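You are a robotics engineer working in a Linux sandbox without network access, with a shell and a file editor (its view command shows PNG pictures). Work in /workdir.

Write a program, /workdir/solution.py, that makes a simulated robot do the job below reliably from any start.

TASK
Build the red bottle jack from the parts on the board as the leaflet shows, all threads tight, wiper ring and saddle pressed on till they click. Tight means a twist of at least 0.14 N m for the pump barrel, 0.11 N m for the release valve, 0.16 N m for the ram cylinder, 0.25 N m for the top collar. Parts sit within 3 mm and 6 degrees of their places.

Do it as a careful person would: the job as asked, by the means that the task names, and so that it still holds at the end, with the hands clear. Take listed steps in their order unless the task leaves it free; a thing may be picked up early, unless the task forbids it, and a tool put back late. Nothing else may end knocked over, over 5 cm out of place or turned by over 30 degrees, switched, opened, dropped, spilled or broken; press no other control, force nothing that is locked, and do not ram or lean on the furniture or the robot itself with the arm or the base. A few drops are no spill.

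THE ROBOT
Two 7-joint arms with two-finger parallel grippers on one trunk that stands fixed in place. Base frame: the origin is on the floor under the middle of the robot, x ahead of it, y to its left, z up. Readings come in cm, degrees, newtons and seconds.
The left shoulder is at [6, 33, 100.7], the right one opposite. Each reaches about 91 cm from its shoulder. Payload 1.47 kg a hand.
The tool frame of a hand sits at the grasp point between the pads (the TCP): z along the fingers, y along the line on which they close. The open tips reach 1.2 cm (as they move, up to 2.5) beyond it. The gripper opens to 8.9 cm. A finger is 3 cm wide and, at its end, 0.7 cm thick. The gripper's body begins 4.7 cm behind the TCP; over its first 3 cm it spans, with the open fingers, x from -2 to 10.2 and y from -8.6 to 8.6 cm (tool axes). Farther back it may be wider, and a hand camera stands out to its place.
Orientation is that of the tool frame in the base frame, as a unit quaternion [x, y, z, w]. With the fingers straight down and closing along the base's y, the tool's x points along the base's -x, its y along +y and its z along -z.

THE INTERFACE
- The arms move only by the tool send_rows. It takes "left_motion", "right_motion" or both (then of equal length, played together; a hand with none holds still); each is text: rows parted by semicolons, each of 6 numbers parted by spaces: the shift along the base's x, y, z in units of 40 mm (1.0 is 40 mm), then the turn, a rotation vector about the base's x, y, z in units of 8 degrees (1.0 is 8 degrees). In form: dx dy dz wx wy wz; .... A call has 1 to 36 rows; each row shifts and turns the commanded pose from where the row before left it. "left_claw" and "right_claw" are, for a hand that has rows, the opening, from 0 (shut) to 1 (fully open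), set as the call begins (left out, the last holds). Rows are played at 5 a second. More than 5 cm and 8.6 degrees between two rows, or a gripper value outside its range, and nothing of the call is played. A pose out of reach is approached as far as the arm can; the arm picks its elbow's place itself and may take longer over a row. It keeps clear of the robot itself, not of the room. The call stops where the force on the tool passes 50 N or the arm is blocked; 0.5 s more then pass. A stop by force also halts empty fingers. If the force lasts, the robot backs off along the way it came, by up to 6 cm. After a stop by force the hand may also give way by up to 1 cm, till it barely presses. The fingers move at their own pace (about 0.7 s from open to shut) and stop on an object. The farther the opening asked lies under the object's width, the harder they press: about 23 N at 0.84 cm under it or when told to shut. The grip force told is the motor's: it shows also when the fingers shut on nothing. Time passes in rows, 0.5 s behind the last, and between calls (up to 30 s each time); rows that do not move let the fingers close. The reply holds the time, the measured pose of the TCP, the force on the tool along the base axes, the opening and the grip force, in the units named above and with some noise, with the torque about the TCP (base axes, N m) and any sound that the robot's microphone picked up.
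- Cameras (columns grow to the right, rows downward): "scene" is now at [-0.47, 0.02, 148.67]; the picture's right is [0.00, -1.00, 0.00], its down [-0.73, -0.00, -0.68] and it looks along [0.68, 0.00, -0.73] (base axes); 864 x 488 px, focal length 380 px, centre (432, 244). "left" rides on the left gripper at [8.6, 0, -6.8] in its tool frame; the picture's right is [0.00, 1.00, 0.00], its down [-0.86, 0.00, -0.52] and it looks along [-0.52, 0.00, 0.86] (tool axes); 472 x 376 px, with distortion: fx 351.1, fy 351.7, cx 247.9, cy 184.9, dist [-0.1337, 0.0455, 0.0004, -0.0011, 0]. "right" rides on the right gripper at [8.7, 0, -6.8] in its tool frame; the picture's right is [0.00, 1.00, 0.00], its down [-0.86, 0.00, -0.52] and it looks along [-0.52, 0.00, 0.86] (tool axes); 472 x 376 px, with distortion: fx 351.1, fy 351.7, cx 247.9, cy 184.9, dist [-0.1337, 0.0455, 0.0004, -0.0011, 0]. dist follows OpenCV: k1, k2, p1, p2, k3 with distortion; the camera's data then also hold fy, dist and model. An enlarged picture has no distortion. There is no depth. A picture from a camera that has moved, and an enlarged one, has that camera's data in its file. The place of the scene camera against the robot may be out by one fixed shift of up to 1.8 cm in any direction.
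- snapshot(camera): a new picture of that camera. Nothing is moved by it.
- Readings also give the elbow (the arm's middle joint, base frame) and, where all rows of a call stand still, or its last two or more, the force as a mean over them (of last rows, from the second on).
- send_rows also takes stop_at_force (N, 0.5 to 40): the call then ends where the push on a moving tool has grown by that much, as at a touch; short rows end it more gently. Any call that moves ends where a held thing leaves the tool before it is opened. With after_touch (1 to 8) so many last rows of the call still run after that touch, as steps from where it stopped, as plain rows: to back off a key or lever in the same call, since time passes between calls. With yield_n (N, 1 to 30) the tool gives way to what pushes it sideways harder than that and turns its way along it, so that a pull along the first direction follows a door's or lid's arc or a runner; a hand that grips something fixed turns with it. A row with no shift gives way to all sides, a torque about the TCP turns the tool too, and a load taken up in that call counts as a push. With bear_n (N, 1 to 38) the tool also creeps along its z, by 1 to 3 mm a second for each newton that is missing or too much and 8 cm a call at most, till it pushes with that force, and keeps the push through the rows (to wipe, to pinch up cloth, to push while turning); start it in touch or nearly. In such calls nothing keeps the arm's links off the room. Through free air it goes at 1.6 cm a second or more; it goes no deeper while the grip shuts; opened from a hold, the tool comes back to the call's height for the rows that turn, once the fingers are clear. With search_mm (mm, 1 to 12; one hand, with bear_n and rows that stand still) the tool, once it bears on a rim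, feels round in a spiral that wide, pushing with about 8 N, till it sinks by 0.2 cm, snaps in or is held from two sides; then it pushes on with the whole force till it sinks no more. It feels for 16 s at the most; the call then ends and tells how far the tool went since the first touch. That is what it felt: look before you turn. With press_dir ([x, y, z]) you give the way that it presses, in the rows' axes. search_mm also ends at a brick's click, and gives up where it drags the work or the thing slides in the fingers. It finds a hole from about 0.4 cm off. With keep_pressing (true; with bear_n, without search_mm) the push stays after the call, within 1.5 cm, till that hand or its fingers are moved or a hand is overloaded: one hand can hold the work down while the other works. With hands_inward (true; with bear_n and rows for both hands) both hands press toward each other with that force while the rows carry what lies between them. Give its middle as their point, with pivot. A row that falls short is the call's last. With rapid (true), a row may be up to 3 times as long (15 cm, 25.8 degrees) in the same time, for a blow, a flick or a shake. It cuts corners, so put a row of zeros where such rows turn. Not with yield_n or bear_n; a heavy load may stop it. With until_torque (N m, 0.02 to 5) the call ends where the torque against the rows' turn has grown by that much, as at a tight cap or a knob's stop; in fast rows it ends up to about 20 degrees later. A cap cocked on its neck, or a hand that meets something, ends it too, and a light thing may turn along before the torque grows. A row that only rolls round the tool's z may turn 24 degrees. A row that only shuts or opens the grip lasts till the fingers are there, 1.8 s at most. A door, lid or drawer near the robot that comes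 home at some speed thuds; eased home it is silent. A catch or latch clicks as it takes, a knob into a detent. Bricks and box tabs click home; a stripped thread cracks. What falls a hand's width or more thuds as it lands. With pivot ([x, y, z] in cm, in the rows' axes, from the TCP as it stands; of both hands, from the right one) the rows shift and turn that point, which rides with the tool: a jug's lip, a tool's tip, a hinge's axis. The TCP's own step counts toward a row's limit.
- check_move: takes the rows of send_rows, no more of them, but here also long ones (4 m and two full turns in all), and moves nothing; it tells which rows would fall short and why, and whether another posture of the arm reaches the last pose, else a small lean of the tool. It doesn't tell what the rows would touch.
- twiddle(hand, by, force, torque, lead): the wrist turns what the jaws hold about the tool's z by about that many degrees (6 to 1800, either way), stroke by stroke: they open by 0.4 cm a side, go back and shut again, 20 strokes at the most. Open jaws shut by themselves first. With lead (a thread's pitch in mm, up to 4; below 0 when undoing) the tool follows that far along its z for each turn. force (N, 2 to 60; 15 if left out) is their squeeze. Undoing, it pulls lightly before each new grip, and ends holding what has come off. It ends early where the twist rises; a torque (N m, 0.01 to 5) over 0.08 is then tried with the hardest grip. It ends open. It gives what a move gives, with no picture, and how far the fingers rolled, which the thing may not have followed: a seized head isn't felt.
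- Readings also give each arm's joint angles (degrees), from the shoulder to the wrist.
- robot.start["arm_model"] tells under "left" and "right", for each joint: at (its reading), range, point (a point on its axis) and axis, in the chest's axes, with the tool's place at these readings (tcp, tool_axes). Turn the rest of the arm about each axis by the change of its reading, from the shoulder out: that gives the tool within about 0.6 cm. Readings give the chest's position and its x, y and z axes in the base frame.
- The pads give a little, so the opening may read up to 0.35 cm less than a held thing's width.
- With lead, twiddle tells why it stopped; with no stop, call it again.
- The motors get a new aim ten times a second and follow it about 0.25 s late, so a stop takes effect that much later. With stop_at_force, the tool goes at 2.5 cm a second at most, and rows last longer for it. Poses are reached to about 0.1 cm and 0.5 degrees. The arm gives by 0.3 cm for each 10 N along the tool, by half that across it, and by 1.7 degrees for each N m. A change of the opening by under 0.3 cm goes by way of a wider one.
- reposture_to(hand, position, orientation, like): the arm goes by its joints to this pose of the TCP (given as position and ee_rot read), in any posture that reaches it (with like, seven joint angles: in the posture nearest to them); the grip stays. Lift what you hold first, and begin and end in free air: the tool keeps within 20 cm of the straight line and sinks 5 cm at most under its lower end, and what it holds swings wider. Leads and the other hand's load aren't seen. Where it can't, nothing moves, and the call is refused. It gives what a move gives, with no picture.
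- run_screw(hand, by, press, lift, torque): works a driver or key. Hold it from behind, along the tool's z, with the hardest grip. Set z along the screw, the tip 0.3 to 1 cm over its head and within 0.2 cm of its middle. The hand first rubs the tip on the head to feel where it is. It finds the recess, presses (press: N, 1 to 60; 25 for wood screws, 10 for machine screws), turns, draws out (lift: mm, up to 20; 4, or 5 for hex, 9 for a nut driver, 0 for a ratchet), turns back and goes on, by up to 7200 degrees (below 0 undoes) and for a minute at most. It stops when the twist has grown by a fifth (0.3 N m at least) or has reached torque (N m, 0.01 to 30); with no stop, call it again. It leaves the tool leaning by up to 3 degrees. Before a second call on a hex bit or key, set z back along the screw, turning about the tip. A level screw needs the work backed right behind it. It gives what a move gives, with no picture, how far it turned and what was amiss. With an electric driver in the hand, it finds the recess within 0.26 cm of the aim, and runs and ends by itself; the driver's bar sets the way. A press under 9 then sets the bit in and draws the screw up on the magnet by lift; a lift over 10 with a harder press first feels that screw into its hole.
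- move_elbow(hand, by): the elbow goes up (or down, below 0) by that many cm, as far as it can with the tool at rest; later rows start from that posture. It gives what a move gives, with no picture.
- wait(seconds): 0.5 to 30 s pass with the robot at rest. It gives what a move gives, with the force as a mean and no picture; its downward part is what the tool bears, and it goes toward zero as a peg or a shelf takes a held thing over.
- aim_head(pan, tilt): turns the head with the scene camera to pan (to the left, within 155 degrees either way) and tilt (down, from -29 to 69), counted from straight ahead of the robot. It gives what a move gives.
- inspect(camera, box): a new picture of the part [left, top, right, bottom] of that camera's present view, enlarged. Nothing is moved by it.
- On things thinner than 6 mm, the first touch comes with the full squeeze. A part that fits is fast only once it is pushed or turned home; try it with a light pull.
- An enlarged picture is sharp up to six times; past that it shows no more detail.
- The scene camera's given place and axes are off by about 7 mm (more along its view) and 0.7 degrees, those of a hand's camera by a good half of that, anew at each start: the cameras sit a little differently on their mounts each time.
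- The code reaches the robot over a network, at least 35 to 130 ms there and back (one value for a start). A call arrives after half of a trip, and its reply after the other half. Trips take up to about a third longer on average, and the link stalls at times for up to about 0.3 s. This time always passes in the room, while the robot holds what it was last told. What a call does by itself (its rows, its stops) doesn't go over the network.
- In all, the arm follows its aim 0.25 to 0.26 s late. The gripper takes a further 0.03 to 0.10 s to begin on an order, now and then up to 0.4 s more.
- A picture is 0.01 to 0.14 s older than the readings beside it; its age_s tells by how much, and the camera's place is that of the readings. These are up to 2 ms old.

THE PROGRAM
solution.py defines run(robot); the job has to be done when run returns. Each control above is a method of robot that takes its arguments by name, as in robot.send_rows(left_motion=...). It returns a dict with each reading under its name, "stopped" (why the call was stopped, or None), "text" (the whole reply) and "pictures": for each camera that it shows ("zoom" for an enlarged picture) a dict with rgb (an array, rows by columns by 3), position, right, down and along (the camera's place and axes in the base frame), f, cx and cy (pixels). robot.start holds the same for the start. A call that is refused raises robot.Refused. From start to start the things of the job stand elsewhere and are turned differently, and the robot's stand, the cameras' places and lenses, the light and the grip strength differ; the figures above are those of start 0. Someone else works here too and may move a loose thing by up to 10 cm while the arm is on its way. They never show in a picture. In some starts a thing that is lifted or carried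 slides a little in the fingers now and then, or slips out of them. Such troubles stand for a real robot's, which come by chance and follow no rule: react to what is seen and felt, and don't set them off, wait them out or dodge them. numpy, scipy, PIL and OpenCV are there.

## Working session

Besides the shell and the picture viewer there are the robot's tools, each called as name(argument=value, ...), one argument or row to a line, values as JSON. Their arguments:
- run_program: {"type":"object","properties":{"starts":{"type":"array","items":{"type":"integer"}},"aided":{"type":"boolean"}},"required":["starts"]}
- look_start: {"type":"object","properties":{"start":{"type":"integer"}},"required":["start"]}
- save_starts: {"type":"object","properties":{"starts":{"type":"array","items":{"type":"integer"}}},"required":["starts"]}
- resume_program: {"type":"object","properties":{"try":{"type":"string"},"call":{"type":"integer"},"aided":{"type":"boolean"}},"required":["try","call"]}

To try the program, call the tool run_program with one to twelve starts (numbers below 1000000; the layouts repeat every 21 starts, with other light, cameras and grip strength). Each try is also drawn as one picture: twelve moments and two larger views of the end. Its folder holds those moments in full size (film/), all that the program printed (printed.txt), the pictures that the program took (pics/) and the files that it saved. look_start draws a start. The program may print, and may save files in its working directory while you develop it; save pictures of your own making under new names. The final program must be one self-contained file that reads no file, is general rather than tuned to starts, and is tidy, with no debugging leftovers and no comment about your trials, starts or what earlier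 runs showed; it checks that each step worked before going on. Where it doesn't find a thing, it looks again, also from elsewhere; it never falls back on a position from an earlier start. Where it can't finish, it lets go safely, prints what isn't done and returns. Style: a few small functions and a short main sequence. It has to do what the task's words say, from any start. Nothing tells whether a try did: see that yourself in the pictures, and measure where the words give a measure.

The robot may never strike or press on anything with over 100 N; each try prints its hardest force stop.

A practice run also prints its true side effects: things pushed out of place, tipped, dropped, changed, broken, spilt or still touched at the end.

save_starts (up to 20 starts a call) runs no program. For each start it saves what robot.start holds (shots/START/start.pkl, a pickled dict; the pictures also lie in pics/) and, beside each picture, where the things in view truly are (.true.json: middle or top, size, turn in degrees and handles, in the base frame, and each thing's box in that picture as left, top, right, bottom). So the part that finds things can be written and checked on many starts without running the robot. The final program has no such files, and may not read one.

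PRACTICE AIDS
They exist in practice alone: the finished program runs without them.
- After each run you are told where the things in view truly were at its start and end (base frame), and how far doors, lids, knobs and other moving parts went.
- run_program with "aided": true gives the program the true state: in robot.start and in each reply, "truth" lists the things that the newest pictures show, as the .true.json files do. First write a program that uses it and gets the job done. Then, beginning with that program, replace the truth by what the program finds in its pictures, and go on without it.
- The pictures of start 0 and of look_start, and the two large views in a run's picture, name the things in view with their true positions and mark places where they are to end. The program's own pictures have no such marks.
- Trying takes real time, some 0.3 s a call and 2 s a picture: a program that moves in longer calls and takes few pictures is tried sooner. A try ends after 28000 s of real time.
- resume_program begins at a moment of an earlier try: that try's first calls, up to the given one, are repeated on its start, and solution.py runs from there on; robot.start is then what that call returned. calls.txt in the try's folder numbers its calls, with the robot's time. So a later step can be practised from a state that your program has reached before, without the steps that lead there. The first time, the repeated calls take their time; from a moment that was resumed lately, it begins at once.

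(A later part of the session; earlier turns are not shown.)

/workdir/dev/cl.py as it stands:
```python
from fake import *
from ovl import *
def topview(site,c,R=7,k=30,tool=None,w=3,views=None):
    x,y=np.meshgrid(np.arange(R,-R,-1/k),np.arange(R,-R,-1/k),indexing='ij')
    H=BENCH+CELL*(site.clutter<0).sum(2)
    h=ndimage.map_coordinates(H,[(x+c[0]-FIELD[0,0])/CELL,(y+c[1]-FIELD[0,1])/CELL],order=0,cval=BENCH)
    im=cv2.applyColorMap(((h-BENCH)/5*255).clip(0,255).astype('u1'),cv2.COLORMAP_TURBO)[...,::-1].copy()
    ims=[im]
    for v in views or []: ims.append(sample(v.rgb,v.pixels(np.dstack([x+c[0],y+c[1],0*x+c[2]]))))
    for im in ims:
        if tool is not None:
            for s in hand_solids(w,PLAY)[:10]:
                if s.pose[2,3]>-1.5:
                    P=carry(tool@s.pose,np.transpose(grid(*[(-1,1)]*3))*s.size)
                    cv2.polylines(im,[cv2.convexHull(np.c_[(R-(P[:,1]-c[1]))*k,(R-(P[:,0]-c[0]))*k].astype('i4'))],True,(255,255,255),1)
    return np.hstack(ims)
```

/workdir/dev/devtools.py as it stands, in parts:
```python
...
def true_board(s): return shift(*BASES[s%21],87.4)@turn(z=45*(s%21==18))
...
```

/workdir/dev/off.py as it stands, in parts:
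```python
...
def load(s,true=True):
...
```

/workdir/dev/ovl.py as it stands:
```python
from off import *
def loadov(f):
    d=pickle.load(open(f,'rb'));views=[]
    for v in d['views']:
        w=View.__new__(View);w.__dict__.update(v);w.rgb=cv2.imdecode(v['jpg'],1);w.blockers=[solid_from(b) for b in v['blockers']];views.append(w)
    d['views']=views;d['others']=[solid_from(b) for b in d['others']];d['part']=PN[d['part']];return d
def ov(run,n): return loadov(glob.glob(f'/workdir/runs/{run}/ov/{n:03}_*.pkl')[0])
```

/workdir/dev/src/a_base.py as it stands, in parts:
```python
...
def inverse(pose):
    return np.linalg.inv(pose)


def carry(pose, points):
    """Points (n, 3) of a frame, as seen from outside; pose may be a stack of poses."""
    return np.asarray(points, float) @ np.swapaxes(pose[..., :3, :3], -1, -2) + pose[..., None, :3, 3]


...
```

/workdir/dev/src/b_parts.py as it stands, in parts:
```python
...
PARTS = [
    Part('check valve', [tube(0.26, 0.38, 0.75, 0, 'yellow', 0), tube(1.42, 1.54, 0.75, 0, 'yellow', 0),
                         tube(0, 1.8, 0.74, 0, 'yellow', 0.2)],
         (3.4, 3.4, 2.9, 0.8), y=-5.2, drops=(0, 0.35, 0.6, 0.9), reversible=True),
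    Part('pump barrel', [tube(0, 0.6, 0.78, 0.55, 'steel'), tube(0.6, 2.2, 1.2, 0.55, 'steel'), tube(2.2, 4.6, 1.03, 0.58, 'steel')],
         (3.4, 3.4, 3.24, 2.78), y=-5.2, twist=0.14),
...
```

View /tmp/m.png

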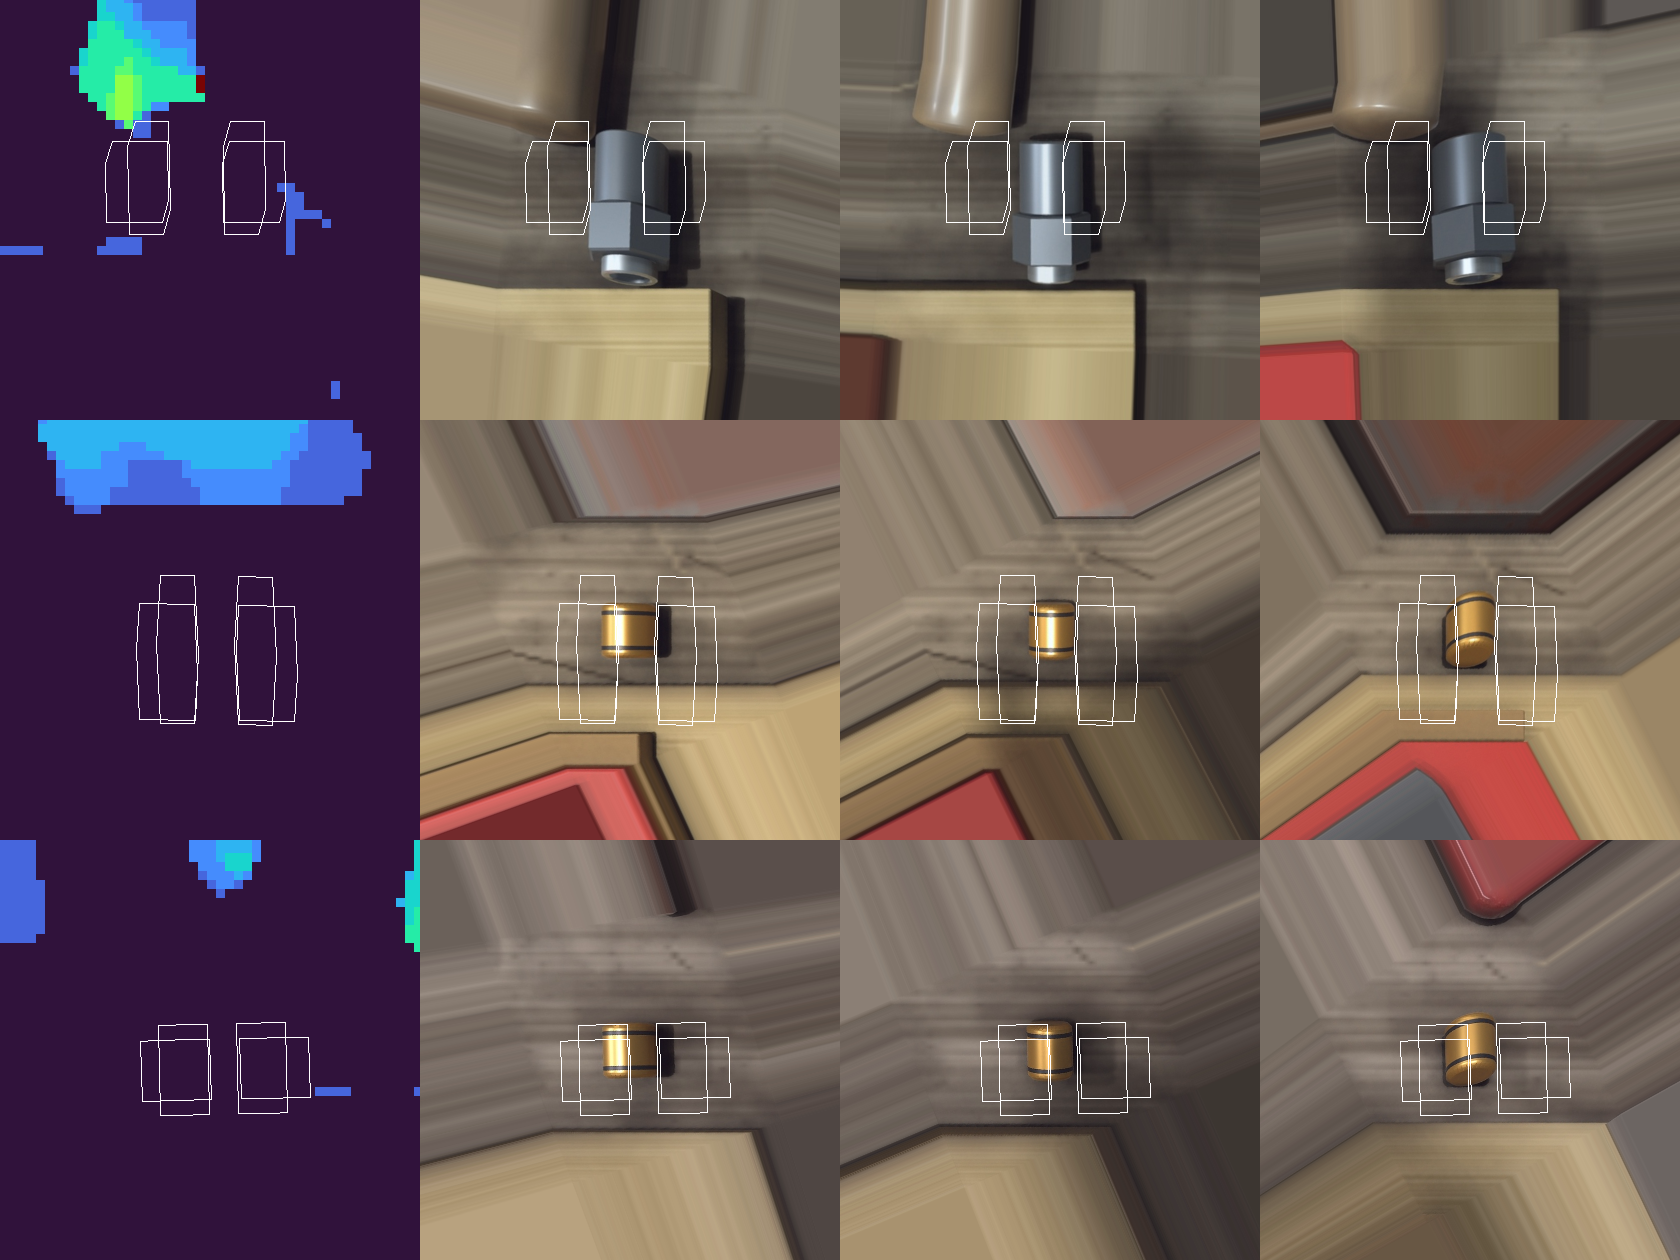

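```bash
cd /workdir/dev; cat > t.py <<'EOF'
from cl import *
for s in range(21):
    TR=pickle.load(open(f'/workdir/dev/data/s{s}.pkl','rb'))[2];T=inverse(true_board(s))
    for p in PARTS:
        t=TR[p.name]
        if t['tilt']>60:
            G=pickle.load(open(f'/workdir/dev/data/g{s}.pkl','rb'))[0]
            print(s,p.name,carry(T,[t['centre']])[0],t['tilt'],t['yaw']-45*(s==18),G[p.name][:3,2] if not p.reversible else '', [k for k in t if k not in('name','centre','tilt','yaw')] if s==2 else '')
for run,name in (('019_start23','check valve'),('019_start26','check valve'),('019_start37','check valve'),('019_start24','ram cylinder')):
    for f in sorted(glob.glob(f'/workdir/runs/{run}/ov/0[0-5]*_[th]*.pkl')):
        d=pickle.load(open(f,'rb'))
        if d['part']==name: print(run,f[-12:],d['pose'][:3,2],d['pose'][:3,3],d['truth'] and d['truth'][1:])
EOF
OMP_NUM_THREADS=1 python t.py
```

```text
0 saddle [  9.  -17.2   0.1] 90 -94.0 [ 1.   -0.06  0.03] 
2 check valve [  9.2 -14.7  -0.7] 90 92.0  ['size', 'foot_top_z']
3 ram cylinder [ 8.  34.2  0. ] 90 -20.0  
5 check valve [-15.2  11.8  -0.7] 90 -90.0  
7 pump plunger [  9.2 -19.3  -0.7] 85 109.0 [0.98 0.2  0.07] 
8 pump barrel [ -3.3 -32.1  -0.3] 93 -177.0 [ 0.03 -1.   -0.02] 
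9 check valve [-15.3   6.3  -0.7] 90 93.0  
10 pump plunger [-13.5  -2.    0.6] 76 51.0 [ 0.94 -0.15  0.31] 
10 saddle [-15.8  18.    0. ] 80 -92.0 [-0.98 -0.07  0.2 ] 
12 pump barrel [ -0.6 -32.5  -0.3] 92 176.0 [-0.03 -1.    0.01] 
12 pump plunger [-13.5 -30.7  -0.6] 86 169.0 [-0.19 -0.98  0.11] 
13 check valve [ 8.3 -4.1 -0.6] 90 -90.0  
13 oil tank [15.4 18.9  1.3] 90 85.0  
16 check valve [-16.2  12.   -0.7] 90 -90.0  
16 pump barrel [  9.1 -25.2  -0.3] 93 90.0 [ 1.    0.   -0.03] 
16 saddle [-5.9 32.7 -0.3] 180 -119.0 [-0.02  0.01 -1.  ] 
17 oil tank [11.8 19.1  1.3] 90 69.0  
18 oil tank [15.12 21.17  1.3 ] 90 -86.0  
18 saddle [ -2.56 -33.56  -0.3 ] 180 108.0 [-0.02 -0.08 -1.  ] 
19 oil tank [14.  22.1  1.3] 90 -100.0  
019_start23 015_take.pkl [-1.   -0.02  0.  ] [ 10.07 -14.67  -0.61] (90, 92.0)
019_start23 016_held.pkl [-0.  1.  0.] [ -0.87 -23.84   2.84] (90, 0.0)
019_start23 020_take.pkl [ 0. -1.  0.] [ -0.73 -22.11   0.8 ] (90, 0.0)
019_start23 021_held.pkl [0. 0. 1.] [-0.02 -5.17  4.7 ] (1, 112.0)
019_start26 014_take.pkl [-1.  0. -0.] [-14.31  11.86  -0.62] (90, -90.0)
019_start26 015_held.pkl [ 0. -0.  1.] [-0.05 -5.2   4.85] (1, 45.0)
019_start37 015_take.pkl [-1.   -0.01 -0.  ] [-15.29  12.07  -0.62] (90, -90.0)
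019_start37 016_held.pkl [ 0. -0.  1.] [-0.12 -5.16  4.94] (1, 150.0)
019_start24 032_take.pkl [-0.37 -0.93  0.  ] [ 9.94 39.    0.1 ] (90, -51.0)
019_start24 050_take.pkl [-0.77 -0.63 -0.  ] [18.89 36.81  0.07] (90, -51.0)
019_start24 051_held.pkl [0.   0.01 1.  ] [ -7.1  -11.02   2.01] (180, 90.0)
019_start24 053_take.pkl [ 0. -0.  1.] [ -7.02 -11.04   0.1 ] (180, 90.0)
019_start24 054_held.pkl [0. 0. 1.] [ 0.02 -0.06  4.78] (180, -94.0)
```

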